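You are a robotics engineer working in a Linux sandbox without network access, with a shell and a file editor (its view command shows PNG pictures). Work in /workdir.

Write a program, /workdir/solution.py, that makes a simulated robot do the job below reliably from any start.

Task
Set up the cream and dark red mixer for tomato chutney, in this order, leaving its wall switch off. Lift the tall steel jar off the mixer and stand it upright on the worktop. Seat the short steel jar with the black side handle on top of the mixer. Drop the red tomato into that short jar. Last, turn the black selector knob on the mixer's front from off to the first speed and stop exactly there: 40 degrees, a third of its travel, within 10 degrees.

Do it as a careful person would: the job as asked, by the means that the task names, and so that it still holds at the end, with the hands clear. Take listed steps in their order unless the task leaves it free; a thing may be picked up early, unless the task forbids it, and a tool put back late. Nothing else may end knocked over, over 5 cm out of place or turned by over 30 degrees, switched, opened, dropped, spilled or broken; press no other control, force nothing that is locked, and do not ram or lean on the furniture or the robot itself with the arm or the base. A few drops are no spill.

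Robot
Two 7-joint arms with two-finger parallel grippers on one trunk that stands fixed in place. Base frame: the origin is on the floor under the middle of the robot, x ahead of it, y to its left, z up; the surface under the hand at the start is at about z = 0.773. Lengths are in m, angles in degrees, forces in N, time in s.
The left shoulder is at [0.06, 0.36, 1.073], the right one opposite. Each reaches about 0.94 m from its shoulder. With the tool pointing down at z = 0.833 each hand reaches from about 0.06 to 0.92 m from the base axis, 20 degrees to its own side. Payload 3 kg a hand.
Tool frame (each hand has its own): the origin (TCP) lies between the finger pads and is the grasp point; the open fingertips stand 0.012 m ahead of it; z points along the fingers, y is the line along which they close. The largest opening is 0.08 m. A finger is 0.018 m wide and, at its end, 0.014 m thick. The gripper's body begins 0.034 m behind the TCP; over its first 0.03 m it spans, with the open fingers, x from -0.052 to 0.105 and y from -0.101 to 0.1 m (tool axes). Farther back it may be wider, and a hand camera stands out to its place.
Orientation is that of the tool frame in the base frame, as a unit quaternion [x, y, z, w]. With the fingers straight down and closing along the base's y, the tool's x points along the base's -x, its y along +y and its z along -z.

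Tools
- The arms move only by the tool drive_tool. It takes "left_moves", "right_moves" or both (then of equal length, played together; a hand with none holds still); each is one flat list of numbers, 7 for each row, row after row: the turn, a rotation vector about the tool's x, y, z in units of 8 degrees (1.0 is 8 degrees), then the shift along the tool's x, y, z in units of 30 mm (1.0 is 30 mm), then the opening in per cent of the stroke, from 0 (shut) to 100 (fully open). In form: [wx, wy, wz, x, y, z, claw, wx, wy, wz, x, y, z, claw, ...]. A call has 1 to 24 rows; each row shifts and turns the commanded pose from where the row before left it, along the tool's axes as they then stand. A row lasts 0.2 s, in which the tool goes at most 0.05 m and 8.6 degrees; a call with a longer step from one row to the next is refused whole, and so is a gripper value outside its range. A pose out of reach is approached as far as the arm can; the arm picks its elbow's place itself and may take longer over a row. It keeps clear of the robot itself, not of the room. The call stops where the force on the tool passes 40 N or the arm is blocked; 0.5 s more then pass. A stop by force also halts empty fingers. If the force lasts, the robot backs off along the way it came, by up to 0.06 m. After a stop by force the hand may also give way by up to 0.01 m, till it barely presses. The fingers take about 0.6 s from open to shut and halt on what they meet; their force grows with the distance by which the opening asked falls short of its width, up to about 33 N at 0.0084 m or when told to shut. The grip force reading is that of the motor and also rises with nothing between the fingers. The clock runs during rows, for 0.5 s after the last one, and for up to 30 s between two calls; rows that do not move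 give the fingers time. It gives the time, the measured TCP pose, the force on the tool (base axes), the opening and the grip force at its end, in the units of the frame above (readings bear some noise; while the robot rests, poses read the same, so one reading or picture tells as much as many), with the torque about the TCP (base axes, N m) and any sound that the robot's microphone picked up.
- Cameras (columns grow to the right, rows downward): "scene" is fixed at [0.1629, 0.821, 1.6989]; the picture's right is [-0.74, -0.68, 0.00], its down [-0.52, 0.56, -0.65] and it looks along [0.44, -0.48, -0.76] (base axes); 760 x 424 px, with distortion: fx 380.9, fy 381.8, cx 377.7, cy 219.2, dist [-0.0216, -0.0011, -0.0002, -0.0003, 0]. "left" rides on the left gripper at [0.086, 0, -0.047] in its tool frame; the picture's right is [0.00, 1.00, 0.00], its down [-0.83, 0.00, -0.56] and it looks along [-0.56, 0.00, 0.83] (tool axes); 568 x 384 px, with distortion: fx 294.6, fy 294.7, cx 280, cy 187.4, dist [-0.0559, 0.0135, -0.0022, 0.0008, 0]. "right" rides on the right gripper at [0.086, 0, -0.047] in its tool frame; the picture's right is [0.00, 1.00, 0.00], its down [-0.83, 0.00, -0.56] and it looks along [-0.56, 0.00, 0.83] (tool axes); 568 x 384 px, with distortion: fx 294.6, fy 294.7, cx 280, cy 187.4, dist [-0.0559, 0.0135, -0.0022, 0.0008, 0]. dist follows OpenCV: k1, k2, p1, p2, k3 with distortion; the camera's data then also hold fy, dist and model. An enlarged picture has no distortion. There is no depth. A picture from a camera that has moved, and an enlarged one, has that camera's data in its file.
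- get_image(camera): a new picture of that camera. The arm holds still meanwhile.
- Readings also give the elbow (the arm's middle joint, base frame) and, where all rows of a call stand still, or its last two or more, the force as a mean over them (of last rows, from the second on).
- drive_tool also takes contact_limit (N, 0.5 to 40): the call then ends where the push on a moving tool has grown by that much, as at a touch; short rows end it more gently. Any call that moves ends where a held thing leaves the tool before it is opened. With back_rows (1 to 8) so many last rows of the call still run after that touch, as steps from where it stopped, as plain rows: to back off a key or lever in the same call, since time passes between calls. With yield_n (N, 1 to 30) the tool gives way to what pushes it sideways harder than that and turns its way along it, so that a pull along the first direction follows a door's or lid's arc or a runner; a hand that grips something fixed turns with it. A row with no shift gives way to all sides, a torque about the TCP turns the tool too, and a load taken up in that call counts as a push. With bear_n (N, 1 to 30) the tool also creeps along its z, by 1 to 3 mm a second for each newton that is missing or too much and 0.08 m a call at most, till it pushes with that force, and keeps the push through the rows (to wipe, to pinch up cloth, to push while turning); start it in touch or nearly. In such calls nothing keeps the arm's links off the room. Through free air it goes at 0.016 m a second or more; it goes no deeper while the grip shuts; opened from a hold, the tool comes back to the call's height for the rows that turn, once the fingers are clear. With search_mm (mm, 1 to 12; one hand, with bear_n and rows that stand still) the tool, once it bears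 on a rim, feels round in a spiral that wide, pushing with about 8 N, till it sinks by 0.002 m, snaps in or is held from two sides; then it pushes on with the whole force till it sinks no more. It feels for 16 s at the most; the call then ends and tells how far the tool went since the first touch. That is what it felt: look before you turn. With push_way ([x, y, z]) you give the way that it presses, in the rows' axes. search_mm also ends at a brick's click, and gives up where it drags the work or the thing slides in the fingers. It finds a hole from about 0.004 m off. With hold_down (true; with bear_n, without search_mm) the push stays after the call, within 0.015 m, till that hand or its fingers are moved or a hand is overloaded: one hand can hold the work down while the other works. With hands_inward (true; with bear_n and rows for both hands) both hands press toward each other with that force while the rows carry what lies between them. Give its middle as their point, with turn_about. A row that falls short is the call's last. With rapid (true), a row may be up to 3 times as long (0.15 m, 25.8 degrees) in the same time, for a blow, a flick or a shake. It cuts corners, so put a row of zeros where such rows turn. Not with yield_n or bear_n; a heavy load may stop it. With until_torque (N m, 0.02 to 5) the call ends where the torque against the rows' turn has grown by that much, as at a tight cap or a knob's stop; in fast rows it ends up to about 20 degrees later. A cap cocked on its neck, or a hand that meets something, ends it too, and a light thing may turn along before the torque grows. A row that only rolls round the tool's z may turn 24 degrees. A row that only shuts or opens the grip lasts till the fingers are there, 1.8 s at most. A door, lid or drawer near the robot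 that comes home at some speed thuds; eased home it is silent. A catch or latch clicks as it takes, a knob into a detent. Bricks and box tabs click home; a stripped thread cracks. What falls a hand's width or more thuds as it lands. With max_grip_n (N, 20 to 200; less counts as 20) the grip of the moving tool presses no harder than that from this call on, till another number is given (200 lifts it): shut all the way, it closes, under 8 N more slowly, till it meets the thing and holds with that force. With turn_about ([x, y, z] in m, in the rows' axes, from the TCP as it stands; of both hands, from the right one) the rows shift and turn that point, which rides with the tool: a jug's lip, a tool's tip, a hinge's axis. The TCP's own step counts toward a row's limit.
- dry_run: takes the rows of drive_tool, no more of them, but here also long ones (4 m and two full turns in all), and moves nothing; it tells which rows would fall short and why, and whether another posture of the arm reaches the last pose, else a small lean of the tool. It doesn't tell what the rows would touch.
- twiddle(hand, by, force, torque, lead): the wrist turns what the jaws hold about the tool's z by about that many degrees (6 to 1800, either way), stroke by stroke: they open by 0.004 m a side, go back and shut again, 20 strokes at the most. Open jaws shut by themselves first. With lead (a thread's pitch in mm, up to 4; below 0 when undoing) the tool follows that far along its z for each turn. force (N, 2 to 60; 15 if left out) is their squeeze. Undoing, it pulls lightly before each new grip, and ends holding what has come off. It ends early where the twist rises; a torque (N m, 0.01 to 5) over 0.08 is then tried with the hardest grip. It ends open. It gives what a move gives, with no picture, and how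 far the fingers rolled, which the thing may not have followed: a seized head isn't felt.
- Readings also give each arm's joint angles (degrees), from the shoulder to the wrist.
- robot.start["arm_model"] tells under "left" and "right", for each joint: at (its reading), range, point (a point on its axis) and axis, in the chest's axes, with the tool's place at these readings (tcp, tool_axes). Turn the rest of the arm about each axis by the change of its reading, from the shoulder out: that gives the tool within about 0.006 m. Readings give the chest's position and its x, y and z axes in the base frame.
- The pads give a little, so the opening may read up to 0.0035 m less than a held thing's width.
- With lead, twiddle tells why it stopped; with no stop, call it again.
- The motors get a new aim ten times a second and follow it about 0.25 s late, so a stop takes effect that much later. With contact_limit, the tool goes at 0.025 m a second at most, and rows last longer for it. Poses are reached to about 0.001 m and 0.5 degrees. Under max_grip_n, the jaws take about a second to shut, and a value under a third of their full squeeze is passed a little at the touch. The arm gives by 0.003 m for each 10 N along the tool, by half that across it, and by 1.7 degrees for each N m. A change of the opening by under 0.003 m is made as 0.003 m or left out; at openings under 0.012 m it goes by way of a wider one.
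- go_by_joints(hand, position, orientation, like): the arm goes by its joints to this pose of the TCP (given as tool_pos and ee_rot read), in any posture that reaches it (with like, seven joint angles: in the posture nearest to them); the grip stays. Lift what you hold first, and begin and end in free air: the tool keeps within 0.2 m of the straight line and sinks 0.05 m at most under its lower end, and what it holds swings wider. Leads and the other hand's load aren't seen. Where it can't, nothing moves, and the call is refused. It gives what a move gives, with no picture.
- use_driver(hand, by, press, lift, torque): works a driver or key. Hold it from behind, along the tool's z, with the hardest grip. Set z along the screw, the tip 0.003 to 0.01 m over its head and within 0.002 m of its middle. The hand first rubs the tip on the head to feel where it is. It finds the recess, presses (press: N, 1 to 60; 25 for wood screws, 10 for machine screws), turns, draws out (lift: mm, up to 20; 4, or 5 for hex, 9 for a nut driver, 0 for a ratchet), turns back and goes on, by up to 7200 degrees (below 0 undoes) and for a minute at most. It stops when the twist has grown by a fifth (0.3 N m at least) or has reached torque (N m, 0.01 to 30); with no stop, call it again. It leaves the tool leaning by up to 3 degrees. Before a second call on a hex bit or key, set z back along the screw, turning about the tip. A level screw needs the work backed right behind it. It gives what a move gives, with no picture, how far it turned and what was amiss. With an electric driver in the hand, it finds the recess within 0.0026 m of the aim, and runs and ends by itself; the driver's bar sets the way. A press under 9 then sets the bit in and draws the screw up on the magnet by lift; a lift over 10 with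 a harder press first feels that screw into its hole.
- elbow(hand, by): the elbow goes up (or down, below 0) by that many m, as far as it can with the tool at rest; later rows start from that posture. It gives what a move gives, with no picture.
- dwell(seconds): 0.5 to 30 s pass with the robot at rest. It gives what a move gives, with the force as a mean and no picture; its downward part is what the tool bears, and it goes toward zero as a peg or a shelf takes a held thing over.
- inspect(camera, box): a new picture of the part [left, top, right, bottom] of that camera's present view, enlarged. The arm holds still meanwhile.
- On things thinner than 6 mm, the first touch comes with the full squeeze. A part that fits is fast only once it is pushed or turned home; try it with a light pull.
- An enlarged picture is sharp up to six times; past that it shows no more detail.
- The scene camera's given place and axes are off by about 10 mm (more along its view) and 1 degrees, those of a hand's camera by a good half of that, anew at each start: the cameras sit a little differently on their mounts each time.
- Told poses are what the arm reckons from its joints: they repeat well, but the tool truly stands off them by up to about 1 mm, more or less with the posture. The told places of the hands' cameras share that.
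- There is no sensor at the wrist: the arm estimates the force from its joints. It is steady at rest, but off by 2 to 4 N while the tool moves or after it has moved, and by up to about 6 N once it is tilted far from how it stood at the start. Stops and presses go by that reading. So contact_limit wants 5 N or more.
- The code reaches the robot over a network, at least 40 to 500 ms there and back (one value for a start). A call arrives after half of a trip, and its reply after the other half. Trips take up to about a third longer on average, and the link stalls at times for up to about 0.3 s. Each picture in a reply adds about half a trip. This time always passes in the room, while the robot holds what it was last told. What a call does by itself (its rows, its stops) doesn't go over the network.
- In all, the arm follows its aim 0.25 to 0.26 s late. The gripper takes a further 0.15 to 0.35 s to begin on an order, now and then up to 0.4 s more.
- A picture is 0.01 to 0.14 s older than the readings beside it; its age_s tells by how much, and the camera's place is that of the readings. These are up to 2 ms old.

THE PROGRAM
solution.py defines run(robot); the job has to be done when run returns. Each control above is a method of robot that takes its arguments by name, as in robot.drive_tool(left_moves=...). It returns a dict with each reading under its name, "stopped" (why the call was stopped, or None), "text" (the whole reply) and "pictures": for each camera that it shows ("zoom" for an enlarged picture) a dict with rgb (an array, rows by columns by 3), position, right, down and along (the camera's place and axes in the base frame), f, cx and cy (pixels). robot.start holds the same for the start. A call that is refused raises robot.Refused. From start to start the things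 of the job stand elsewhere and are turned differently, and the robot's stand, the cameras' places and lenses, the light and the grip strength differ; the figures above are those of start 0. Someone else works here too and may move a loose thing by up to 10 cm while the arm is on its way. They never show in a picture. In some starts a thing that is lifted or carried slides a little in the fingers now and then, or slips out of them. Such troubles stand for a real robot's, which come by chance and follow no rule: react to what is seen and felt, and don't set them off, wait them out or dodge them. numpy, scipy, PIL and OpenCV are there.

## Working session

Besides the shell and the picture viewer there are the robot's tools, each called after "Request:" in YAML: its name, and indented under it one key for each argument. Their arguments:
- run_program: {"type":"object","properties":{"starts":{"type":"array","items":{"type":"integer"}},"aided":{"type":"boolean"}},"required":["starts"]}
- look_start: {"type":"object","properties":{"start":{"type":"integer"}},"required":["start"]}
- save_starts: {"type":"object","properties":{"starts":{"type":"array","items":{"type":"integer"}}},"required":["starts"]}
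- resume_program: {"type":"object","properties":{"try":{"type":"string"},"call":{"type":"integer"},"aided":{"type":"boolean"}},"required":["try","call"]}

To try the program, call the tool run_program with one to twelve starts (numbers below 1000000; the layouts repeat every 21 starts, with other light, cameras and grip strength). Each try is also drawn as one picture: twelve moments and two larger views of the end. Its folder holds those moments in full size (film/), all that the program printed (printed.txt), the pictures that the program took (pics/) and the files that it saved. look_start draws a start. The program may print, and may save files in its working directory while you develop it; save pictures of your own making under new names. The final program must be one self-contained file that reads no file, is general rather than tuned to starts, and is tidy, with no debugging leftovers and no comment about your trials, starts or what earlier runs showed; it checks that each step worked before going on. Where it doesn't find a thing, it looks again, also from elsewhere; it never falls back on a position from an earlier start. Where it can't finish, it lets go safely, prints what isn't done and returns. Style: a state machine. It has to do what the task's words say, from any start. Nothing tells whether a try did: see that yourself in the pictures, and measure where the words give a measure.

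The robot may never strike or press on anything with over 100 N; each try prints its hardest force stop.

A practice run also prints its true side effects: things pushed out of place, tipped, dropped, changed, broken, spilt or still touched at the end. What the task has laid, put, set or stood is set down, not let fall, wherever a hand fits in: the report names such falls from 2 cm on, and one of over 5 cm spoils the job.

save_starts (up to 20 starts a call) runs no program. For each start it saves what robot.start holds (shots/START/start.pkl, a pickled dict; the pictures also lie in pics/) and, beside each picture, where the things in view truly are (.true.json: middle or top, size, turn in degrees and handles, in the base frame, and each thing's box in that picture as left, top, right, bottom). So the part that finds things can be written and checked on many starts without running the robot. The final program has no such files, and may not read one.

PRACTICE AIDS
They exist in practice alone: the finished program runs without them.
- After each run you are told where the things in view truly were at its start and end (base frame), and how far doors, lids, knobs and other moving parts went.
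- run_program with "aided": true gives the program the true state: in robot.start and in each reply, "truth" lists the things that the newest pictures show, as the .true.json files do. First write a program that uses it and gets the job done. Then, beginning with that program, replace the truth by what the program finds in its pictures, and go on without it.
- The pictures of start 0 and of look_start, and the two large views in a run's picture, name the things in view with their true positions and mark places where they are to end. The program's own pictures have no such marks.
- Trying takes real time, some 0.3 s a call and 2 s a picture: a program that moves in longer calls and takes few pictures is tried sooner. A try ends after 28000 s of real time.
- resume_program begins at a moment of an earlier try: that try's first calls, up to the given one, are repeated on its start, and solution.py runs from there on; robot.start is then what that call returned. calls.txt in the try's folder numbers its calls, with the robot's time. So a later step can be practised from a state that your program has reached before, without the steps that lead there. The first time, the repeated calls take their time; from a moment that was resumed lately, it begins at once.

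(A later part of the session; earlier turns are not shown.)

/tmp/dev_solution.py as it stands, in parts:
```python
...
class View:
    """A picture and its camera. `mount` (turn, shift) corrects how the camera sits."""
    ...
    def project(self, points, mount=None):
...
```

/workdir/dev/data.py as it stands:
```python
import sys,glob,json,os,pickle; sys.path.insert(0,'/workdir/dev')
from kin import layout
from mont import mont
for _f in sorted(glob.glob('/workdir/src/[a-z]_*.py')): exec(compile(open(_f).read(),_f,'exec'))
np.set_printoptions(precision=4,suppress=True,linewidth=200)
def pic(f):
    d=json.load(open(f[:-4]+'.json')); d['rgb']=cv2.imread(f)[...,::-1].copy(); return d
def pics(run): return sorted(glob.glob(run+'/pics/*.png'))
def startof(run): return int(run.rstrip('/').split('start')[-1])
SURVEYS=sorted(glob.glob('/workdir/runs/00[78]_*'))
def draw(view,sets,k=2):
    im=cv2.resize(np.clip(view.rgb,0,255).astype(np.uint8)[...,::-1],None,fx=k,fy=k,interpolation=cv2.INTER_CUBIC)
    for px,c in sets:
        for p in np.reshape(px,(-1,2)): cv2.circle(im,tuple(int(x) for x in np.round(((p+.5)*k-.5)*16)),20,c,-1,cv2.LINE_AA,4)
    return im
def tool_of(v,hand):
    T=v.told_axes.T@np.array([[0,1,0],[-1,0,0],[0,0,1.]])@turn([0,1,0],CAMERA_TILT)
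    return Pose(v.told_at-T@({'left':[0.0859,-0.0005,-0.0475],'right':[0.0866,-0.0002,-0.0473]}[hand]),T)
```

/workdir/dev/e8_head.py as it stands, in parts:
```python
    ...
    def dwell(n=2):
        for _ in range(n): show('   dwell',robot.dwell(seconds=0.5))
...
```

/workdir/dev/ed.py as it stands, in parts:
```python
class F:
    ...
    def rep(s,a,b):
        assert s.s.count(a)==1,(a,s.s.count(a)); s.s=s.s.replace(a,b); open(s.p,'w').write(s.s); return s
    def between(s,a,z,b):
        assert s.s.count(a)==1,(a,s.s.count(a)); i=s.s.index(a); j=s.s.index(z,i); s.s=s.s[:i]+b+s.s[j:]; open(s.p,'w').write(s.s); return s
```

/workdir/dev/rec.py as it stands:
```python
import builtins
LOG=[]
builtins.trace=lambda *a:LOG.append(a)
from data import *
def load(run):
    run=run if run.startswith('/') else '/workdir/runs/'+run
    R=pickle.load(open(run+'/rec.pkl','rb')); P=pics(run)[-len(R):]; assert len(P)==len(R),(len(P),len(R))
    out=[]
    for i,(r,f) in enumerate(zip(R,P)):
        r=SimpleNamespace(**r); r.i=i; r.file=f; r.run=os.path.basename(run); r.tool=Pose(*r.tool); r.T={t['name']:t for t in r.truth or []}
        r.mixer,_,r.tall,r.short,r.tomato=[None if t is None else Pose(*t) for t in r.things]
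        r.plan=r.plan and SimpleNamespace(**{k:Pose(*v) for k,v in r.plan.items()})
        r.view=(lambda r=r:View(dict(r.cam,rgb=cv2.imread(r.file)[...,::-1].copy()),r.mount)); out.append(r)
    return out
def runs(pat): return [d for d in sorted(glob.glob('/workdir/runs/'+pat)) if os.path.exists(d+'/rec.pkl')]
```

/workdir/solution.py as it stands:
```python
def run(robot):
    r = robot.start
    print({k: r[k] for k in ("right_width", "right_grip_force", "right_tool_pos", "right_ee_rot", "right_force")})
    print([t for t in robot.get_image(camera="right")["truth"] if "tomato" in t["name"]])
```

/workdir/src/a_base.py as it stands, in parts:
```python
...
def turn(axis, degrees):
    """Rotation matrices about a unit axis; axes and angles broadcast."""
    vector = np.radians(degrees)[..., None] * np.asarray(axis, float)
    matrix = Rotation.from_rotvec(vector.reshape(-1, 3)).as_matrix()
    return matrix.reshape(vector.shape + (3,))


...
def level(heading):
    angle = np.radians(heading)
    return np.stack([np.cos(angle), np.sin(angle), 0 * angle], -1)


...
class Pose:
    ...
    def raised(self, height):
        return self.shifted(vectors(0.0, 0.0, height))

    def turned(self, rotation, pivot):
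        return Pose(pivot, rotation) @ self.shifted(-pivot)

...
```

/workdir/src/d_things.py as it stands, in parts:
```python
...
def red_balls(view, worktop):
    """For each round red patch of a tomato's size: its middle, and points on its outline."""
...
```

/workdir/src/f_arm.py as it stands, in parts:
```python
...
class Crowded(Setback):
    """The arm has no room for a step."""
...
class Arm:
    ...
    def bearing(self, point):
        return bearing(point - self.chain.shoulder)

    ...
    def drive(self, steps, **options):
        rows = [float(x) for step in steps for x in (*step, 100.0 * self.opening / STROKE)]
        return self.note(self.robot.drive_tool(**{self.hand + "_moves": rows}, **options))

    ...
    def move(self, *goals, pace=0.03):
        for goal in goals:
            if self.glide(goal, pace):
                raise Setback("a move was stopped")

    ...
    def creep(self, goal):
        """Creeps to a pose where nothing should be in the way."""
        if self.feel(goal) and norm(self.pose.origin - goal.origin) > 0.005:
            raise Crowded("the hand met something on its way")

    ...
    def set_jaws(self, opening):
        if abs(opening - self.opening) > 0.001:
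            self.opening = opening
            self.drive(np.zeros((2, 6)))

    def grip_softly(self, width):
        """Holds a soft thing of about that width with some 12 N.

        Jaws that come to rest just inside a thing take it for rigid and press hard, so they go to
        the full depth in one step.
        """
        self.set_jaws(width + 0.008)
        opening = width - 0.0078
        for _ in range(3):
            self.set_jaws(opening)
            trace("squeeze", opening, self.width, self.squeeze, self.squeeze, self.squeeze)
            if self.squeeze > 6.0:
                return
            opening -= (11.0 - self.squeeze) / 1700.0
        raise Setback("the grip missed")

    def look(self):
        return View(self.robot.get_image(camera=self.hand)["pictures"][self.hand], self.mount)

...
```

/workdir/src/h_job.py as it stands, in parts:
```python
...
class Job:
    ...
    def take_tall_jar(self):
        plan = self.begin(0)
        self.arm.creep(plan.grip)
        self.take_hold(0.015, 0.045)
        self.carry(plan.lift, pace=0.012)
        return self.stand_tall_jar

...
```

Request:
resume_program:
  try: "071_start447"
  call: 178
  aided: true

```text
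start 447: the program ran to its end; ended at 422 s after 1 calls; force stops 0; side effects: ripe tomato broken; ripe tomato is still touched; picture: runs/073_start447/film.png
truly, at the start (base frame, m): tall mixer jar middle [0.86, -0.05, 1.026], turned 4.0 degrees; main worktop top [0.577, 0.732, 0.781], turned 4.0 degrees; small mixer jar middle [0.55, -0.13, 0.833], turned 154.0 degrees; mixer jar seat top [0.836, -0.052, 0.941], turned 4.0 degrees; ripe tomato middle [0.342, 0.166, 0.799], turned 113.0 degrees; mixer speed knob middle [0.725, -0.06, 0.849], turned to 0.0 degrees (shut 0.0, open 120.0); tall mixer jar lid middle [0.836, -0.052, 1.132], turned 4.0 degrees; puri press lid middle [0.619, 0.406, 0.904], turned to 110.0 degrees (shut 0.0, open 110.0); pressure cooker lid middle [0.606, -0.416, 1.076], turned 154.0 degrees; kadhi ladle middle [0.926, 0.396, 1.255], turned -86.0 degrees; flour sieve middle [0.916, 0.513, 1.311], turned -86.0 degrees; pressure cooker middle [0.616, -0.421, 0.978], turned 154.0 degrees; brass pestle middle [0.704, 0.24, 0.868], turned 4.0 degrees; bhaji masher middle [0.906, 0.63, 1.263], turned -86.0 degrees; brass mortar middle [0.592, 0.261, 0.824], turned 4.0 degrees; puri press lever middle [0.599, 0.708, 0.957], turned to 120.0 degrees (shut 0.0, open 120.0)
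truly, at the end (base frame, m): tall mixer jar middle [0.522, 0.108, 0.866], turned 13.0 degrees; main worktop top [0.577, 0.732, 0.781], turned 4.0 degrees; small mixer jar middle [0.836, -0.075, 0.993], turned -92.0 degrees; mixer jar seat top [0.836, -0.052, 0.941], turned 4.0 degrees; ripe tomato middle [0.358, 0.141, 0.799], turned 94.0 degrees; mixer speed knob middle [0.725, -0.06, 0.849], turned to 0.0 degrees (shut 0.0, open 120.0); tall mixer jar lid middle [0.498, 0.102, 0.972], turned 13.0 degrees; brass mortar middle [0.592, 0.261, 0.824], turned 4.0 degrees; small mixer jar lid middle [0.4, 0.418, 0.802], turned 4.0 degrees; brass pestle middle [0.704, 0.24, 0.868], turned 4.0 degrees; puri press lid middle [0.619, 0.406, 0.904], turned to 110.0 degrees (shut 0.0, open 110.0); peppercorn cup middle [0.774, 0.124, 0.818], turned 10.0 degrees; peeled chikoo middle [0.705, 0.376, 0.804], turned 1.0 degrees; small steel bowl middle [0.714, 0.382, 0.796], turned 92.0 degrees
truly, parts that move: mixer speed knob turns from 0 (shut) to 120 (open) degrees: 0 at the start, 0 to 0 on the way, 0 at the end; puri press lid turns from 0 (shut) to 110 (open) degrees: 110 at the start, 110 to 110 on the way, 110 at the end; puri press lever turns from 0 (shut) to 120 (open) degrees: 120 at the start, 120 to 120 on the way, 120 at the end; mixer wall switch turns from -11 (shut) to 11 (open) degrees: -11 at the start, -11 to -11 on the way, -11 at the end; coconut scraper crank turns from 0 (shut) to 360 (open) degrees: -0.4 at the start, -0.4 to -0.4 on the way, -0.4 at the end; large burner knob turns from 0 (shut) to 160 (open) degrees: 0 at the start, 0 to 0 on the way, 0 at the end
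{'right_width': 0.0427, 'right_grip_force': 0.5, 'right_tool_pos': [0.3578, 0.1415, 0.8008], 'right_ee_rot': [0.835, -0.486, 0.222, 0.13], 'right_force': [-0.9, -1.1, -0.5]}
[{'name': 'ripe tomato', 'centre': [0.358, 0.141, 0.799], 'size': [0.052, 0.052, 0.046], 'yaw': 94.0, 'tilt': 22, 'foot_top_z': [0.764, 0.833]}]
```

```bash
cd /workdir && cat runs/035_start17/printed.txt runs/043_start12/printed.txt runs/044_start9/printed.txt | cut -c1-200 | head -60; ls runs/035_start17 runs/043_start12; cd dev; cat > /tmp/z.py <<'E'
from rec import *
d='/workdir/runs/071_start447/pics/'
ims=[]
for n in ('168','170','204','207'):
    v=View(pic(d+n+'_right.png'),np.zeros(6)); tool=tool_of(v,'right')
    for seen,girth in red_balls(v,0.781):
        print(n,seen,np.ptp(girth@tool.axes[:,1]),tool.axes[:,1],tool.axes[:,2])
        c=v.project(seen); im=draw(v,[(v.project(girth),(0,255,0))],2); x,y=(2*c).astype(int)
        ims.append(cv2.getRectSubPix(im,(280,280),(float(x),float(y))))
cv2.imwrite('/tmp/t3.png',np.hstack(ims))
E
PYTHONPATH=.:$PYTHONPATH python /tmp/z.py
```

```text
runs/035_start17:
calls.txt
film
film.png
log.txt
printed.txt
solution.py

runs/043_start12:
calls.txt
film
film.png
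log.txt
printed.txt
solution.py
168 [0.3446 0.1656 0.7995] 0.05183107287068556 [-0.8463 -0.5327  0.0006] [ 0.1788 -0.2854 -0.9416]
170 [0.3454 0.1654 0.7995] 0.051349259717884954 [-0.8464 -0.5326  0.0005] [ 0.1791 -0.2854 -0.9416]
204 [0.3602 0.1407 0.7995] 0.04782159604231434 [-0.8701 -0.4929  0.0012] [ 0.2431 -0.4314 -0.8688]
207 [0.3609 0.141  0.7995] 0.04680016022503791 [-0.8701 -0.4929  0.0012] [ 0.2434 -0.4316 -0.8686]
```

View /tmp/t3.png

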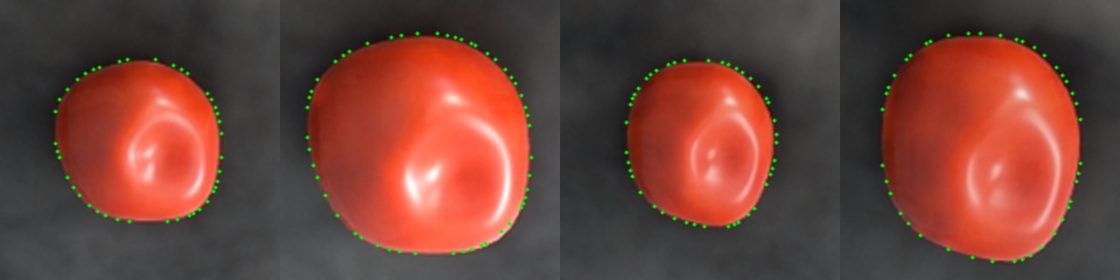

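Request:
resume_program:
  try: "071_start447"
  call: 145
  aided: true

```text
start 447: the program ran to its end; ended at 343 s after 1 calls; force stops 0; side effects: ripe tomato is still touched; picture: runs/074_start447/film.png
truly, at the start (base frame, m): tall mixer jar middle [0.86, -0.05, 1.026], turned 4.0 degrees; main worktop top [0.577, 0.732, 0.781], turned 4.0 degrees; small mixer jar middle [0.55, -0.13, 0.833], turned 154.0 degrees; mixer jar seat top [0.836, -0.052, 0.941], turned 4.0 degrees; ripe tomato middle [0.342, 0.166, 0.799], turned 113.0 degrees; mixer speed knob middle [0.725, -0.06, 0.849], turned to 0.0 degrees (shut 0.0, open 120.0); tall mixer jar lid middle [0.836, -0.052, 1.132], turned 4.0 degrees; puri press lid middle [0.619, 0.406, 0.904], turned to 110.0 degrees (shut 0.0, open 110.0); pressure cooker lid middle [0.606, -0.416, 1.076], turned 154.0 degrees; kadhi ladle middle [0.926, 0.396, 1.255], turned -86.0 degrees; flour sieve middle [0.916, 0.513, 1.311], turned -86.0 degrees; pressure cooker middle [0.616, -0.421, 0.978], turned 154.0 degrees; brass pestle middle [0.704, 0.24, 0.868], turned 4.0 degrees; bhaji masher middle [0.906, 0.63, 1.263], turned -86.0 degrees; brass mortar middle [0.592, 0.261, 0.824], turned 4.0 degrees; puri press lever middle [0.599, 0.708, 0.957], turned to 120.0 degrees (shut 0.0, open 120.0)
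truly, at the end (base frame, m): tall mixer jar middle [0.522, 0.108, 0.866], turned 13.0 degrees; main worktop top [0.577, 0.732, 0.781], turned 4.0 degrees; small mixer jar middle [0.836, -0.075, 0.993], turned -92.0 degrees; mixer jar seat top [0.836, -0.052, 0.941], turned 4.0 degrees; ripe tomato middle [0.342, 0.165, 0.799], turned 113.0 degrees; mixer speed knob middle [0.725, -0.06, 0.849], turned to 0.0 degrees (shut 0.0, open 120.0); tall mixer jar lid middle [0.498, 0.102, 0.972], turned 13.0 degrees; small mixer jar lid middle [0.4, 0.418, 0.802], turned 4.0 degrees; brass mortar middle [0.592, 0.261, 0.824], turned 4.0 degrees; brass pestle middle [0.704, 0.24, 0.868], turned 4.0 degrees; puri press lid middle [0.619, 0.406, 0.904], turned to 110.0 degrees (shut 0.0, open 110.0); peeled chikoo middle [0.705, 0.376, 0.804], turned 1.0 degrees; small steel bowl middle [0.714, 0.382, 0.796], turned 92.0 degrees; peppercorn cup middle [0.774, 0.124, 0.818], turned 10.0 degrees
truly, parts that move: mixer speed knob turns from 0 (shut) to 120 (open) degrees: 0 at the start, 0 to 0 on the way, 0 at the end; puri press lid turns from 0 (shut) to 110 (open) degrees: 110 at the start, 110 to 110 on the way, 110 at the end; puri press lever turns from 0 (shut) to 120 (open) degrees: 120 at the start, 120 to 120 on the way, 120 at the end; mixer wall switch turns from -11 (shut) to 11 (open) degrees: -11 at the start, -11 to -11 on the way, -11 at the end; coconut scraper crank turns from 0 (shut) to 360 (open) degrees: -0.4 at the start, -0.4 to -0.4 on the way, -0.4 at the end; large burner knob turns from 0 (shut) to 160 (open) degrees: 0 at the start, 0 to 0 on the way, 0 at the end
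{'right_width': 0.0468, 'right_grip_force': 13.3, 'right_tool_pos': [0.3423, 0.1657, 0.8003], 'right_ee_rot': [0.862, -0.476, 0.151, 0.083], 'right_force': [-0.5, -0.6, -2.1]}
[{'name': 'ripe tomato', 'centre': [0.342, 0.165, 0.799], 'size': [0.052, 0.052, 0.046], 'yaw': 113.0, 'tilt': 22, 'foot_top_z': [0.764, 0.833]}]
```

```bash
cd /workdir; for r in 035_start17 043_start12; do awk '/^def run\(/{n++} {a[NR]=$0; if(/^def run\(/) s=NR} END{for(i=s;i<=NR;i++) print a[i]}' runs/$r/solution.py | cut -c1-200 | head -22; cut -c1-170 runs/$r/log.txt | grep -v "^  \|^STATE" | head -42; done
```

```text
def run(robot):
    log=open('log.txt','w',buffering=1); h=min(('left','right'),key=lambda h:robot.start[h+'_tool_pos'][2]); sg=[1]
    def f(r): return '%.1f/%.1f'%(1000*r[h+'_width'],r[h+'_grip_force'])+('!' if r['stopped'] else '')
    def jaw(w,n=2,wait=True,**k):
        sg[0]*=-1
        return robot.drive_tool(**{h+'_moves':[0,0,0,0,0,0 if wait else 0.01*sg[0],100*w/80]*n},**k)
    def trial(a,b,n=2,wait=True,dw=1,**k):
        r0=jaw(a,3); r=jaw(b,n,wait,**k)
        return '%s>%.1f (%.1fs) '%(f(r0),b,r['time']-r0['time'])+' '.join([f(r)]+[f(robot.dwell(seconds=0.5)) for _ in range(dw)])
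    def out(*a): print(*a,file=log)
    def roll(d): robot.drive_tool(**{h+'_moves':[0,0,0,0,0,0,100]+[0,0,d/40,0,0,0,100]*5},contact_limit=8)
    out('short steps')
    for b in (52,51,50,49,48,47,46): out(trial(55,b,1,True,1))
    roll(30); out('nowait')
    for b in (52,51,50,49,48,47,46): out(trial(72,b,1,False,2))
    roll(-30); roll(-30); out('cap')
    for b in (52,51,50,49,48,47,46): out(trial(72,b,1,True,1,max_grip_n=20))
short steps
55.2/0.1>52.0 (1.5s) 52.0/0.1 52.0/0.1
55.2/0.0>51.0 (1.2s) 51.2/0.1 51.2/0.1
55.2/0.1>50.0 (1.2s) 50.4/1.4 50.4/0.7
55.2/0.0>49.0 (1.4s) 44.4/17.0! 49.6/0.0
55.6/0.1>48.0 (1.2s) 48.4/0.0 48.4/0.1
55.6/0.1>47.0 (1.6s) 46.0/3.5 46.0/3.8
55.2/0.0>46.0 (1.4s) 46.8/2.6 46.8/1.9
nowait
71.6/0.1>52.0 (1.3s) 51.6/0.0 51.6/0.0 51.6/0.0
71.6/0.1>51.0 (1.4s) 50.8/0.1 50.8/0.1 50.8/0.0
71.6/0.3>50.0 (1.4s) 49.6/0.4 49.6/0.3 49.6/0.5
71.6/0.1>49.0 (1.4s) 49.2/1.0 49.2/1.4 49.2/0.9
71.6/0.1>48.0 (1.4s) 48.4/1.8 48.4/2.7 48.4/2.3
72.0/0.1>47.0 (1.4s) 48.0/3.4 48.0/3.5 48.0/2.8
71.6/0.1>46.0 (1.6s) 47.2/5.1 47.2/6.0 47.2/5.2
cap
72.0/0.0>52.0 (1.6s) 54.0/0.0 51.2/0.1
72.0/0.0>51.0 (1.8s) 51.2/0.2 51.2/0.0
72.0/0.1>50.0 (1.9s) 50.0/0.1 50.0/0.1
72.0/0.0>49.0 (2.0s) 48.8/0.1 48.8/0.1
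72.0/0.1>48.0 (1.9s) 48.0/0.8 48.0/0.6
72.0/0.0>47.0 (2.3s) 46.4/4.2! 46.4/3.6
72.4/0.1>46.0 (2.2s) 46.4/3.8 46.4/3.3
def run(robot):
    log=open('log.txt','w',buffering=1); h=min(('left','right'),key=lambda h:robot.start[h+'_tool_pos'][2]); sg=[1]
    def f(r): return '%.1f/%.1f'%(1000*r[h+'_width'],r[h+'_grip_force'])+('!' if r['stopped'] else '')
    def jaw(w,n=2,wait=True,**k):
        sg[0]*=-1
        return robot.drive_tool(**{h+'_moves':[0,0,0,0,0,0 if wait else 0.01*sg[0],100*w/80]*n},**k)
    def trial(a,b,n=2,wait=True,dw=1,**k):
        r0=jaw(a,3); r=jaw(b,n,wait,**k)
        return '%s>%.1f (%.1fs) '%(f(r0),b,r['time']-r0['time'])+' '.join([f(r)]+[f(robot.dwell(seconds=0.5)) for _ in range(dw)])
    def out(*a): print(*a,file=log)
    def rows(*rs,**k): return robot.drive_tool(**{h+'_moves':[x for wz,dz,w in rs for x in (0,0,wz/8,0,0,dz/30,w/0.8)]},**k)
    rows((0,0,80)); r=rows((0,0,0),(0,0,0),max_grip_n=20); out('cap shut',f(r),*[f(robot.dwell(seconds=1)) for _ in range(3)])
    rows((0,0,80),max_grip_n=200); r=rows((0,0,0),(0,0,0)); out('full shut',f(r),*[f(robot.dwell(seconds=1)) for _ in range(3)])
    for c in range(50,25,-1):
        rows((0,0,80)); r=rows((0,0,c))
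        if r[h+'_grip_force']>0.7: break
    out('contact',c,f(r))
    for cap in (200,20):
      for a in (80,72,c+12,c+5):
        line=[]
        for d in (0,1,2,3,4):
            for _ in range(3):
cap shut 46.4/16.4 41.8/16.8 40.9/17.0 40.9/17.1
full shut 34.5/24.3 30.7/25.6 30.4/30.2 29.0/27.1
contact 32 31.0/4.6
200 80 0.2/2 -1.3/27 -0.7/4 | -1.7/25! 0.0/10 0.6/2 | 1.3/5 -1.0/28! 1.0/4 | 1.2/7 1.2/6 1.4/8 | 1.9/10 1.9/10 1.9/10 |
200 72 0.2/0 0.2/0 0.5/0 | -2.0/24! 0.6/3 -2.0/24! | -1.0/27! 1.0/4 1.0/4 | 1.2/7 0.9/7 1.4/5 | 1.9/8 1.6/10 1.9/8 |
200 44 -0.1/0 0.2/0 0.2/1 | -2.3/23! 0.3/2 -1.4/26 | 1.0/4 0.7/5 0.7/4 | 1.2/7 1.2/7 0.9/7 | 1.3/14 1.6/10 1.6/10 |
200 37 -0.1/1 0.2/1 0.2/1 | -2.3/24! 0.3/2 -1.7/25 | 1.0/4 1.0/4 0.7/6 | 1.2/7 1.2/7 0.9/8 | 1.6/10 1.6/10 1.6/10 |
20 80 0.2/0 0.2/1 -0.1/2 | -2.3/24! 0.3/2 -0.3/4! | 0.2/11 0.2/5 -1.3/26! | 0.6/10 1.2/5 0.9/7 | 1.6/11 1.6/9 1.6/10 |
20 72 0.2/1 -0.1/1 0.2/0 | -2.3/23! 0.6/2 -2.3/23 | 1.0/4 0.4/5 0.4/5 | 1.2/7 1.2/6 1.2/7 | 1.6/9 1.6/10 1.6/10 |
20 44 -0.1/1 0.2/0 0.2/1 | -2.3/24! 0.3/2 -2.3/24! | 0.2/12 -1.6/26! 0.2/12 | 1.2/6 0.6/10 0.9/13 | 1.6/11 1.6/10 1.6/11 |
20 37 0.5/0 0.5/0 0.5/0 | -2.3/23 0.3/3 -2.3/23 | 0.7/4 0.7/4 0.4/5 | 0.9/4! -1.2/27! -1.2/28! | 1.6/6 1.0/10 1.3/6 |
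```

```bash
cd /workdir; cat > /tmp/probe.py <<'E'
def run(robot):
    h='right'
    def f(r): return '%.1f/%.1f'%(1000*r[h+'_width'],r[h+'_grip_force'])+('!' if r['stopped'] else '')
    def jaw(w,n=2,**k):
        r=robot.drive_tool(**{h+'_moves':[0,0,0,0,0,0,100*w/80]*n},**k); print(w,f(r),f(robot.dwell(seconds=2)),end=' | '); return r
E
cp /tmp/probe.py solution.py; echo "    jaw(39.5); print(f(robot.dwell(seconds=25))); jaw(60)" >> solution.py
```

```text
(no output)
```

Request:
resume_program:
  try: "071_start447"
  call: 177

```text
start 447: the program ran to its end; ended at 454 s after 5 calls; force stops 0; side effects: none; picture: runs/075_start447/film.png
truly, at the start (base frame, m): tall mixer jar middle [0.86, -0.05, 1.026], turned 4.0 degrees; main worktop top [0.577, 0.732, 0.781], turned 4.0 degrees; small mixer jar middle [0.55, -0.13, 0.833], turned 154.0 degrees; mixer jar seat top [0.836, -0.052, 0.941], turned 4.0 degrees; ripe tomato middle [0.342, 0.166, 0.799], turned 113.0 degrees; mixer speed knob middle [0.725, -0.06, 0.849], turned to 0.0 degrees (shut 0.0, open 120.0); tall mixer jar lid middle [0.836, -0.052, 1.132], turned 4.0 degrees; puri press lid middle [0.619, 0.406, 0.904], turned to 110.0 degrees (shut 0.0, open 110.0); pressure cooker lid middle [0.606, -0.416, 1.076], turned 154.0 degrees; kadhi ladle middle [0.926, 0.396, 1.255], turned -86.0 degrees; flour sieve middle [0.916, 0.513, 1.311], turned -86.0 degrees; pressure cooker middle [0.616, -0.421, 0.978], turned 154.0 degrees; brass pestle middle [0.704, 0.24, 0.868], turned 4.0 degrees; bhaji masher middle [0.906, 0.63, 1.263], turned -86.0 degrees; brass mortar middle [0.592, 0.261, 0.824], turned 4.0 degrees; puri press lever middle [0.599, 0.708,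 0.957], turned to 120.0 degrees (shut 0.0, open 120.0)
truly, at the end (base frame, m): tall mixer jar middle [0.522, 0.108, 0.866], turned 13.0 degrees; main worktop top [0.577, 0.732, 0.781], turned 4.0 degrees; small mixer jar middle [0.836, -0.075, 0.993], turned -92.0 degrees; ripe tomato middle [0.527, -0.181, 0.799], turned 159.0 degrees; mixer speed knob middle [0.725, -0.06, 0.849], turned to 0.0 degrees (shut 0.0, open 120.0); tall mixer jar lid middle [0.498, 0.102, 0.972], turned 13.0 degrees; brass mortar middle [0.592, 0.261, 0.824], turned 4.0 degrees; small mixer jar lid middle [0.4, 0.418, 0.802], turned 4.0 degrees; brass pestle middle [0.704, 0.24, 0.868], turned 4.0 degrees; puri press lid middle [0.619, 0.406, 0.904], turned to 110.0 degrees (shut 0.0, open 110.0); peppercorn cup middle [0.774, 0.124, 0.818], turned 10.0 degrees; peeled chikoo middle [0.705, 0.376, 0.804], turned 1.0 degrees; small steel bowl middle [0.714, 0.382, 0.796], turned 92.0 degrees
truly, parts that move: mixer speed knob turns from 0 (shut) to 120 (open) degrees: 0 at the start, 0 to 0 on the way, 0 at the end; puri press lid turns from 0 (shut) to 110 (open) degrees: 110 at the start, 110 to 110 on the way, 110 at the end; puri press lever turns from 0 (shut) to 120 (open) degrees: 120 at the start, 120 to 120 on the way, 120 at the end; mixer wall switch turns from -11 (shut) to 11 (open) degrees: -11 at the start, -11 to -11 on the way, -11 at the end
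39.5 40.0/0.0 40.0/0.0 | 40.0/0.1
60 60.0/0.0 60.0/0.2 |
```

```bash
cd /workdir; cp /tmp/probe.py solution.py; cat >> solution.py <<'E'
    def tom(): print([(t['centre'],t['yaw'],t['tilt']) for t in robot.get_image(camera="right")["truth"] if "tomato" in t["name"]])
    print(f(robot.start)); tom(); jaw(39.5); tom(); print(f(robot.dwell(seconds=25))); jaw(60); tom()
E
```

```text
(no output)
```

Request:
resume_program:
  try: "071_start447"
  call: 177
  aided: true

```text
start 447: the program ran to its end; ended at 455 s after 8 calls; force stops 0; side effects: none; picture: runs/076_start447/film.png
truly, at the start (base frame, m): tall mixer jar middle [0.86, -0.05, 1.026], turned 4.0 degrees; main worktop top [0.577, 0.732, 0.781], turned 4.0 degrees; small mixer jar middle [0.55, -0.13, 0.833], turned 154.0 degrees; mixer jar seat top [0.836, -0.052, 0.941], turned 4.0 degrees; ripe tomato middle [0.342, 0.166, 0.799], turned 113.0 degrees; mixer speed knob middle [0.725, -0.06, 0.849], turned to 0.0 degrees (shut 0.0, open 120.0); tall mixer jar lid middle [0.836, -0.052, 1.132], turned 4.0 degrees; puri press lid middle [0.619, 0.406, 0.904], turned to 110.0 degrees (shut 0.0, open 110.0); pressure cooker lid middle [0.606, -0.416, 1.076], turned 154.0 degrees; kadhi ladle middle [0.926, 0.396, 1.255], turned -86.0 degrees; flour sieve middle [0.916, 0.513, 1.311], turned -86.0 degrees; pressure cooker middle [0.616, -0.421, 0.978], turned 154.0 degrees; brass pestle middle [0.704, 0.24, 0.868], turned 4.0 degrees; bhaji masher middle [0.906, 0.63, 1.263], turned -86.0 degrees; brass mortar middle [0.592, 0.261, 0.824], turned 4.0 degrees; puri press lever middle [0.599, 0.708, 0.957], turned to 120.0 degrees (shut 0.0, open 120.0)
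truly, at the end (base frame, m): tall mixer jar middle [0.522, 0.108, 0.866], turned 13.0 degrees; main worktop top [0.577, 0.732, 0.781], turned 4.0 degrees; small mixer jar middle [0.836, -0.075, 0.993], turned -92.0 degrees; ripe tomato middle [0.527, -0.181, 0.799], turned 159.0 degrees; mixer speed knob middle [0.725, -0.06, 0.849], turned to 0.0 degrees (shut 0.0, open 120.0); tall mixer jar lid middle [0.498, 0.102, 0.972], turned 13.0 degrees; brass mortar middle [0.592, 0.261, 0.824], turned 4.0 degrees; small mixer jar lid middle [0.4, 0.418, 0.802], turned 4.0 degrees; brass pestle middle [0.704, 0.24, 0.868], turned 4.0 degrees; puri press lid middle [0.619, 0.406, 0.904], turned to 110.0 degrees (shut 0.0, open 110.0); peppercorn cup middle [0.774, 0.124, 0.818], turned 10.0 degrees; peeled chikoo middle [0.705, 0.376, 0.804], turned 1.0 degrees; small steel bowl middle [0.714, 0.382, 0.796], turned 92.0 degrees
truly, parts that move: mixer speed knob turns from 0 (shut) to 120 (open) degrees: 0 at the start, 0 to 0 on the way, 0 at the end; puri press lid turns from 0 (shut) to 110 (open) degrees: 110 at the start, 110 to 110 on the way, 110 at the end; puri press lever turns from 0 (shut) to 120 (open) degrees: 120 at the start, 120 to 120 on the way, 120 at the end
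59.0/0.1
[([0.527, -0.181, 0.799], 159.0, 22)]
39.5 40.0/0.0 40.0/0.0 | [([0.527, -0.181, 0.799], 159.0, 22)]
40.0/0.1
60 60.0/0.0 60.0/0.2 | [([0.527, -0.181, 0.799], 159.0, 22)]
```

```bash
cd /workdir; cp /tmp/probe.py solution.py; cat >> solution.py <<'E'
    jaw(44.5); jaw(56); jaw(39.5); print(f(robot.dwell(seconds=25))); jaw(60)
E
```

```text
(no output)
```

Request:
resume_program:
  try: "071_start447"
  call: 144

```text
start 447: the program ran to its end; ended at 386 s after 9 calls; force stops 0; side effects: ripe tomato broken; picture: runs/077_start447/film.png
truly, at the start (base frame, m): tall mixer jar middle [0.86, -0.05, 1.026], turned 4.0 degrees; main worktop top [0.577, 0.732, 0.781], turned 4.0 degrees; small mixer jar middle [0.55, -0.13, 0.833], turned 154.0 degrees; mixer jar seat top [0.836, -0.052, 0.941], turned 4.0 degrees; ripe tomato middle [0.342, 0.166, 0.799], turned 113.0 degrees; mixer speed knob middle [0.725, -0.06, 0.849], turned to 0.0 degrees (shut 0.0, open 120.0); tall mixer jar lid middle [0.836, -0.052, 1.132], turned 4.0 degrees; puri press lid middle [0.619, 0.406, 0.904], turned to 110.0 degrees (shut 0.0, open 110.0); pressure cooker lid middle [0.606, -0.416, 1.076], turned 154.0 degrees; kadhi ladle middle [0.926, 0.396, 1.255], turned -86.0 degrees; flour sieve middle [0.916, 0.513, 1.311], turned -86.0 degrees; pressure cooker middle [0.616, -0.421, 0.978], turned 154.0 degrees; brass pestle middle [0.704, 0.24, 0.868], turned 4.0 degrees; bhaji masher middle [0.906, 0.63, 1.263], turned -86.0 degrees; brass mortar middle [0.592, 0.261, 0.824], turned 4.0 degrees; puri press lever middle [0.599, 0.708, 0.957], turned to 120.0 degrees (shut 0.0, open 120.0)
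truly, at the end (base frame, m): tall mixer jar middle [0.522, 0.108, 0.866], turned 13.0 degrees; main worktop top [0.577, 0.732, 0.781], turned 4.0 degrees; small mixer jar middle [0.836, -0.075, 0.993], turned -92.0 degrees; mixer jar seat top [0.836, -0.052, 0.941], turned 4.0 degrees; ripe tomato middle [0.342, 0.165, 0.799], turned 112.0 degrees; mixer speed knob middle [0.725, -0.06, 0.849], turned to 0.0 degrees (shut 0.0, open 120.0); tall mixer jar lid middle [0.498, 0.102, 0.972], turned 13.0 degrees; small mixer jar lid middle [0.4, 0.418, 0.802], turned 4.0 degrees; brass mortar middle [0.592, 0.261, 0.824], turned 4.0 degrees; brass pestle middle [0.704, 0.24, 0.868], turned 4.0 degrees; puri press lid middle [0.619, 0.406, 0.904], turned to 110.0 degrees (shut 0.0, open 110.0); peeled chikoo middle [0.705, 0.376, 0.804], turned 1.0 degrees; small steel bowl middle [0.714, 0.382, 0.796], turned 92.0 degrees; peppercorn cup middle [0.774, 0.124, 0.818], turned 10.0 degrees
truly, parts that move: mixer speed knob turns from 0 (shut) to 120 (open) degrees: 0 at the start, 0 to 0 on the way, 0 at the end; puri press lid turns from 0 (shut) to 110 (open) degrees: 110 at the start, 110 to 110 on the way, 110 at the end; puri press lever turns from 0 (shut) to 120 (open) degrees: 120 at the start, 120 to 120 on the way, 120 at the end; mixer wall switch turns from -11 (shut) to 11 (open) degrees: -11 at the start, -11 to -11 on the way, -11 at the end; coconut scraper crank turns from 0 (shut) to 360 (open) degrees: -0.4 at the start, -0.4 to -0.4 on the way, -0.4 at the end; large burner knob turns from 0 (shut) to 160 (open) degrees: 0 at the start, 0 to 0 on the way, 0 at the end
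44.5 46.3/9.1 46.3/9.3 | 56 56.3/0.1 56.3/0.0 | 39.5 41.7/15.0 41.7/15.9 | 41.7/15.9
60 59.7/0.0 59.7/0.1 |
```

```bash
cd /workdir; cat > /tmp/probe2.py <<'E'

def trace(*a): pass
def run(robot):
    h='right'; arm=Arm(robot,h); home=arm.pose
    def f(r): return '%.1f/%.1f'%(1000*r[h+'_width'],r[h+'_grip_force'])+('!' if r['stopped'] else '')
    def jaw(w,n=2,say=True,**k):
        arm.opening=w/1000; r=arm.drive(np.zeros((n,6)),**k)
        if say: print(w,f(r),f(robot.dwell(seconds=2)),end=' | ')
    def size():
        jaw(72,say=False); at=arm.aim; arm.move(home.raised(0.05)); v=arm.look()
        print('size',[[round(1000*np.ptp(g@level(bearing(home.axes[:,1])+a)),1) for a in (0,45,90,135)] for _,g in red_balls(v,home.origin[2]-0.0195)])
        arm.move(at)
    def roll(a): arm.move(home.turned(turn(UP,a),home.origin))
    np.set_printoptions(legacy='1.25')
E
cat src/[a-h]_*.py /tmp/probe2.py > solution.py; cat >> solution.py <<'E'
    size()
    for _ in range(4): jaw(59,say=False); jaw(44.5); size()
E
```

```text
(no output)
```

Request:
resume_program:
  try: "071_start447"
  call: 144

```text
start 447: the program ran to its end; ended at 393 s after 32 calls; force stops 0; side effects: none; picture: runs/078_start447/film.png
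truly, at the start (base frame, m): tall mixer jar middle [0.86, -0.05, 1.026], turned 4.0 degrees; main worktop top [0.577, 0.732, 0.781], turned 4.0 degrees; small mixer jar middle [0.55, -0.13, 0.833], turned 154.0 degrees; mixer jar seat top [0.836, -0.052, 0.941], turned 4.0 degrees; ripe tomato middle [0.342, 0.166, 0.799], turned 113.0 degrees; mixer speed knob middle [0.725, -0.06, 0.849], turned to 0.0 degrees (shut 0.0, open 120.0); tall mixer jar lid middle [0.836, -0.052, 1.132], turned 4.0 degrees; puri press lid middle [0.619, 0.406, 0.904], turned to 110.0 degrees (shut 0.0, open 110.0); pressure cooker lid middle [0.606, -0.416, 1.076], turned 154.0 degrees; kadhi ladle middle [0.926, 0.396, 1.255], turned -86.0 degrees; flour sieve middle [0.916, 0.513, 1.311], turned -86.0 degrees; pressure cooker middle [0.616, -0.421, 0.978], turned 154.0 degrees; brass pestle middle [0.704, 0.24, 0.868], turned 4.0 degrees; bhaji masher middle [0.906, 0.63, 1.263], turned -86.0 degrees; brass mortar middle [0.592, 0.261, 0.824], turned 4.0 degrees; puri press lever middle [0.599, 0.708, 0.957], turned to 120.0 degrees (shut 0.0, open 120.0)
truly, at the end (base frame, m): tall mixer jar middle [0.522, 0.108, 0.866], turned 13.0 degrees; main worktop top [0.577, 0.732, 0.781], turned 4.0 degrees; small mixer jar middle [0.836, -0.075, 0.993], turned -92.0 degrees; ripe tomato middle [0.342, 0.165, 0.799], turned 113.0 degrees; mixer speed knob middle [0.725, -0.06, 0.849], turned to 0.0 degrees (shut 0.0, open 120.0); tall mixer jar lid middle [0.498, 0.102, 0.972], turned 13.0 degrees; small mixer jar lid middle [0.4, 0.418, 0.802], turned 4.0 degrees; brass mortar middle [0.592, 0.261, 0.824], turned 4.0 degrees; brass pestle middle [0.704, 0.24, 0.868], turned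 4.0 degrees; puri press lid middle [0.619, 0.406, 0.904], turned to 110.0 degrees (shut 0.0, open 110.0); peeled chikoo middle [0.705, 0.376, 0.804], turned 1.0 degrees; small steel bowl middle [0.714, 0.382, 0.796], turned 92.0 degrees; peppercorn cup middle [0.774, 0.124, 0.818], turned 10.0 degrees
truly, parts that move: mixer speed knob turns from 0 (shut) to 120 (open) degrees: 0 at the start, 0 to 0 on the way, 0 at the end; puri press lid turns from 0 (shut) to 110 (open) degrees: 110 at the start, 110 to 110 on the way, 110 at the end; puri press lever turns from 0 (shut) to 120 (open) degrees: 120 at the start, 120 to 120 on the way, 120 at the end
size [[50.9, 47.4, 43.6, 49.7]]
44.5 46.5/11.0 46.5/10.8 | size [[49.5, 46.9, 43.8, 49.1]]
44.5 46.0/9.1 46.0/9.1 | size [[48.6, 46.5, 43.8, 48.5]]
44.5 46.4/8.8 46.2/7.4 | size [[48.5, 46.4, 43.8, 48.4]]
44.5 46.0/8.9 45.9/9.2 | size [[48.4, 46.2, 43.3, 48.3]]
```

```bash
cd /workdir; cat src/[a-h]_*.py /tmp/probe2.py > solution.py; cat >> solution.py <<'E'
    for _ in range(2): jaw(59,say=False); jaw(43.0); size()
    for a in (-80,-80,-40,35):
        roll(a); jaw(59,say=False); jaw(45.0); size()
E
```

```text
(no output)
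```

Request:
resume_program:
  try: "071_start447"
  call: 144

```text
start 447: the program ran to its end; ended at 445 s after 46 calls; force stops 0; side effects: none; picture: runs/079_start447/film.png
truly, at the start (base frame, m): tall mixer jar middle [0.86, -0.05, 1.026], turned 4.0 degrees; main worktop top [0.577, 0.732, 0.781], turned 4.0 degrees; small mixer jar middle [0.55, -0.13, 0.833], turned 154.0 degrees; mixer jar seat top [0.836, -0.052, 0.941], turned 4.0 degrees; ripe tomato middle [0.342, 0.166, 0.799], turned 113.0 degrees; mixer speed knob middle [0.725, -0.06, 0.849], turned to 0.0 degrees (shut 0.0, open 120.0); tall mixer jar lid middle [0.836, -0.052, 1.132], turned 4.0 degrees; puri press lid middle [0.619, 0.406, 0.904], turned to 110.0 degrees (shut 0.0, open 110.0); pressure cooker lid middle [0.606, -0.416, 1.076], turned 154.0 degrees; kadhi ladle middle [0.926, 0.396, 1.255], turned -86.0 degrees; flour sieve middle [0.916, 0.513, 1.311], turned -86.0 degrees; pressure cooker middle [0.616, -0.421, 0.978], turned 154.0 degrees; brass pestle middle [0.704, 0.24, 0.868], turned 4.0 degrees; bhaji masher middle [0.906, 0.63, 1.263], turned -86.0 degrees; brass mortar middle [0.592, 0.261, 0.824], turned 4.0 degrees; puri press lever middle [0.599, 0.708, 0.957], turned to 120.0 degrees (shut 0.0, open 120.0)
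truly, at the end (base frame, m): tall mixer jar middle [0.522, 0.108, 0.866], turned 13.0 degrees; main worktop top [0.577, 0.732, 0.781], turned 4.0 degrees; small mixer jar middle [0.836, -0.075, 0.993], turned -92.0 degrees; ripe tomato middle [0.342, 0.165, 0.799], turned 112.0 degrees; mixer speed knob middle [0.725, -0.06, 0.849], turned to 0.0 degrees (shut 0.0, open 120.0); tall mixer jar lid middle [0.498, 0.102, 0.972], turned 13.0 degrees; small mixer jar lid middle [0.4, 0.418, 0.802], turned 4.0 degrees; brass mortar middle [0.592, 0.261, 0.824], turned 4.0 degrees; brass pestle middle [0.704, 0.24, 0.868], turned 4.0 degrees; puri press lid middle [0.619, 0.406, 0.904], turned to 110.0 degrees (shut 0.0, open 110.0); peeled chikoo middle [0.705, 0.376, 0.804], turned 1.0 degrees; small steel bowl middle [0.714, 0.382, 0.796], turned 92.0 degrees; peppercorn cup middle [0.774, 0.124, 0.818], turned 10.0 degrees
truly, parts that move: mixer speed knob turns from 0 (shut) to 120 (open) degrees: 0 at the start, 0 to 0 on the way, 0 at the end; puri press lid turns from 0 (shut) to 110 (open) degrees: 110 at the start, 110 to 110 on the way, 110 at the end; puri press lever turns from 0 (shut) to 120 (open) degrees: 120 at the start, 120 to 120 on the way, 120 at the end
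43.0 45.2/15.2 45.1/14.2 | size [[48.7, 46.4, 43.7, 48.0]]
43.0 45.1/11.7 45.1/12.1 | size [[48.6, 46.2, 43.6, 48.0]]
45.0 46.7/9.1 46.7/9.5 | size [[48.4, 45.9, 42.7, 47.5]]
45.0 46.6/10.4 46.6/9.3 | size [[48.4, 46.0, 42.7, 47.9]]
45.0 47.7/15.8 47.7/15.3 | size [[48.0, 45.9, 42.8, 46.6]]
45.0 45.7/6.2 45.7/7.2 | size [[48.3, 45.9, 42.4, 46.6]]
```

```bash
cd /workdir/dev; cat > /tmp/e.py <<'E'
from ed import F
F('f_arm.py').between('''        self.set_jaws(width + 0.008)
''','''    def look(self):''','''        self.set_jaws(width + 0.008)
        self.set_jaws(width - 0.0078)
        trace("squeeze", self.opening, self.width, self.squeeze)
        if self.squeeze < 3.0:
            raise Crowded("the grip missed")

''')
F('h_job.py').rep('''        arm.creep(plan.grip)
        arm.grip_softly(np.mean([np.mean(widths), 2.0 * TOMATO_RADIUS]))
''','''        excess = np.mean(widths) - 2.0 * TOMATO_RADIUS
        if excess < -0.0035 - 0.0004 * self.attempts:
            raise Crowded("the tomato is too flat on this side")
        arm.creep(plan.grip)
        arm.grip_softly(2.0 * TOMATO_RADIUS + 0.5 * max(excess, -0.0015))
''')
E
cat ed.py; PYTHONPATH=.:$PYTHONPATH python /tmp/e.py; grep -n -A18 "def grip_softly" ../src/f_arm.py
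cat > /tmp/z.py <<'E'
from rec import *
ims=[]
for r,k in (('045_start10',-3),('051_start97',-4),('058_start223',-4),('071_start448',-2),('063_start428',-3),('070_start457',-6)):
    P=[p for p in pics('/workdir/runs/'+r) if 'zoom' not in p]; print(r,len(P))
    im=cv2.resize(cv2.imread(P[k]),(426,288)); cv2.putText(im,r,(4,16),0,0.5,(0,255,255),1); ims.append(im)
cv2.imwrite('/tmp/falls.png',np.vstack([np.hstack(ims[:3]),np.hstack(ims[3:])]))
E
PYTHONPATH=.:$PYTHONPATH python /tmp/z.py
```

```text
class F:
    def __init__(s,p): s.p='/workdir/src/'+p; s.s=open(s.p).read()
    def rep(s,a,b):
        assert s.s.count(a)==1,(a,s.s.count(a)); s.s=s.s.replace(a,b); open(s.p,'w').write(s.s); return s
    def between(s,a,z,b):
        assert s.s.count(a)==1,(a,s.s.count(a)); i=s.s.index(a); j=s.s.index(z,i); s.s=s.s[:i]+b+s.s[j:]; open(s.p,'w').write(s.s); return s
157:    def grip_softly(self, width):
158-        """Holds a soft thing of about that width with some 12 N.
159-
160-        Jaws that come to rest just inside a thing take it for rigid and press hard, so they go to
161-        the full depth in one step.
162-        """
163-        self.set_jaws(width + 0.008)
164-        self.set_jaws(width - 0.0078)
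165-        trace("squeeze", self.opening, self.width, self.squeeze)
166-        if self.squeeze < 3.0:
167-            raise Crowded("the grip missed")
168-
169-    def look(self):
170-        return View(self.robot.get_image(camera=self.hand)["pictures"][self.hand], self.mount)
171-
172-    def enlarge(self, view, middle, radius):
173-        pixel, half = view.project(middle), radius * view.scale(middle)
174-        if not view.inside(pixel):
175-            raise Setback("a thing was out of sight")
045_start10 56
051_start97 56
058_start223 56
071_start448 126
063_start428 138
070_start457 126
```

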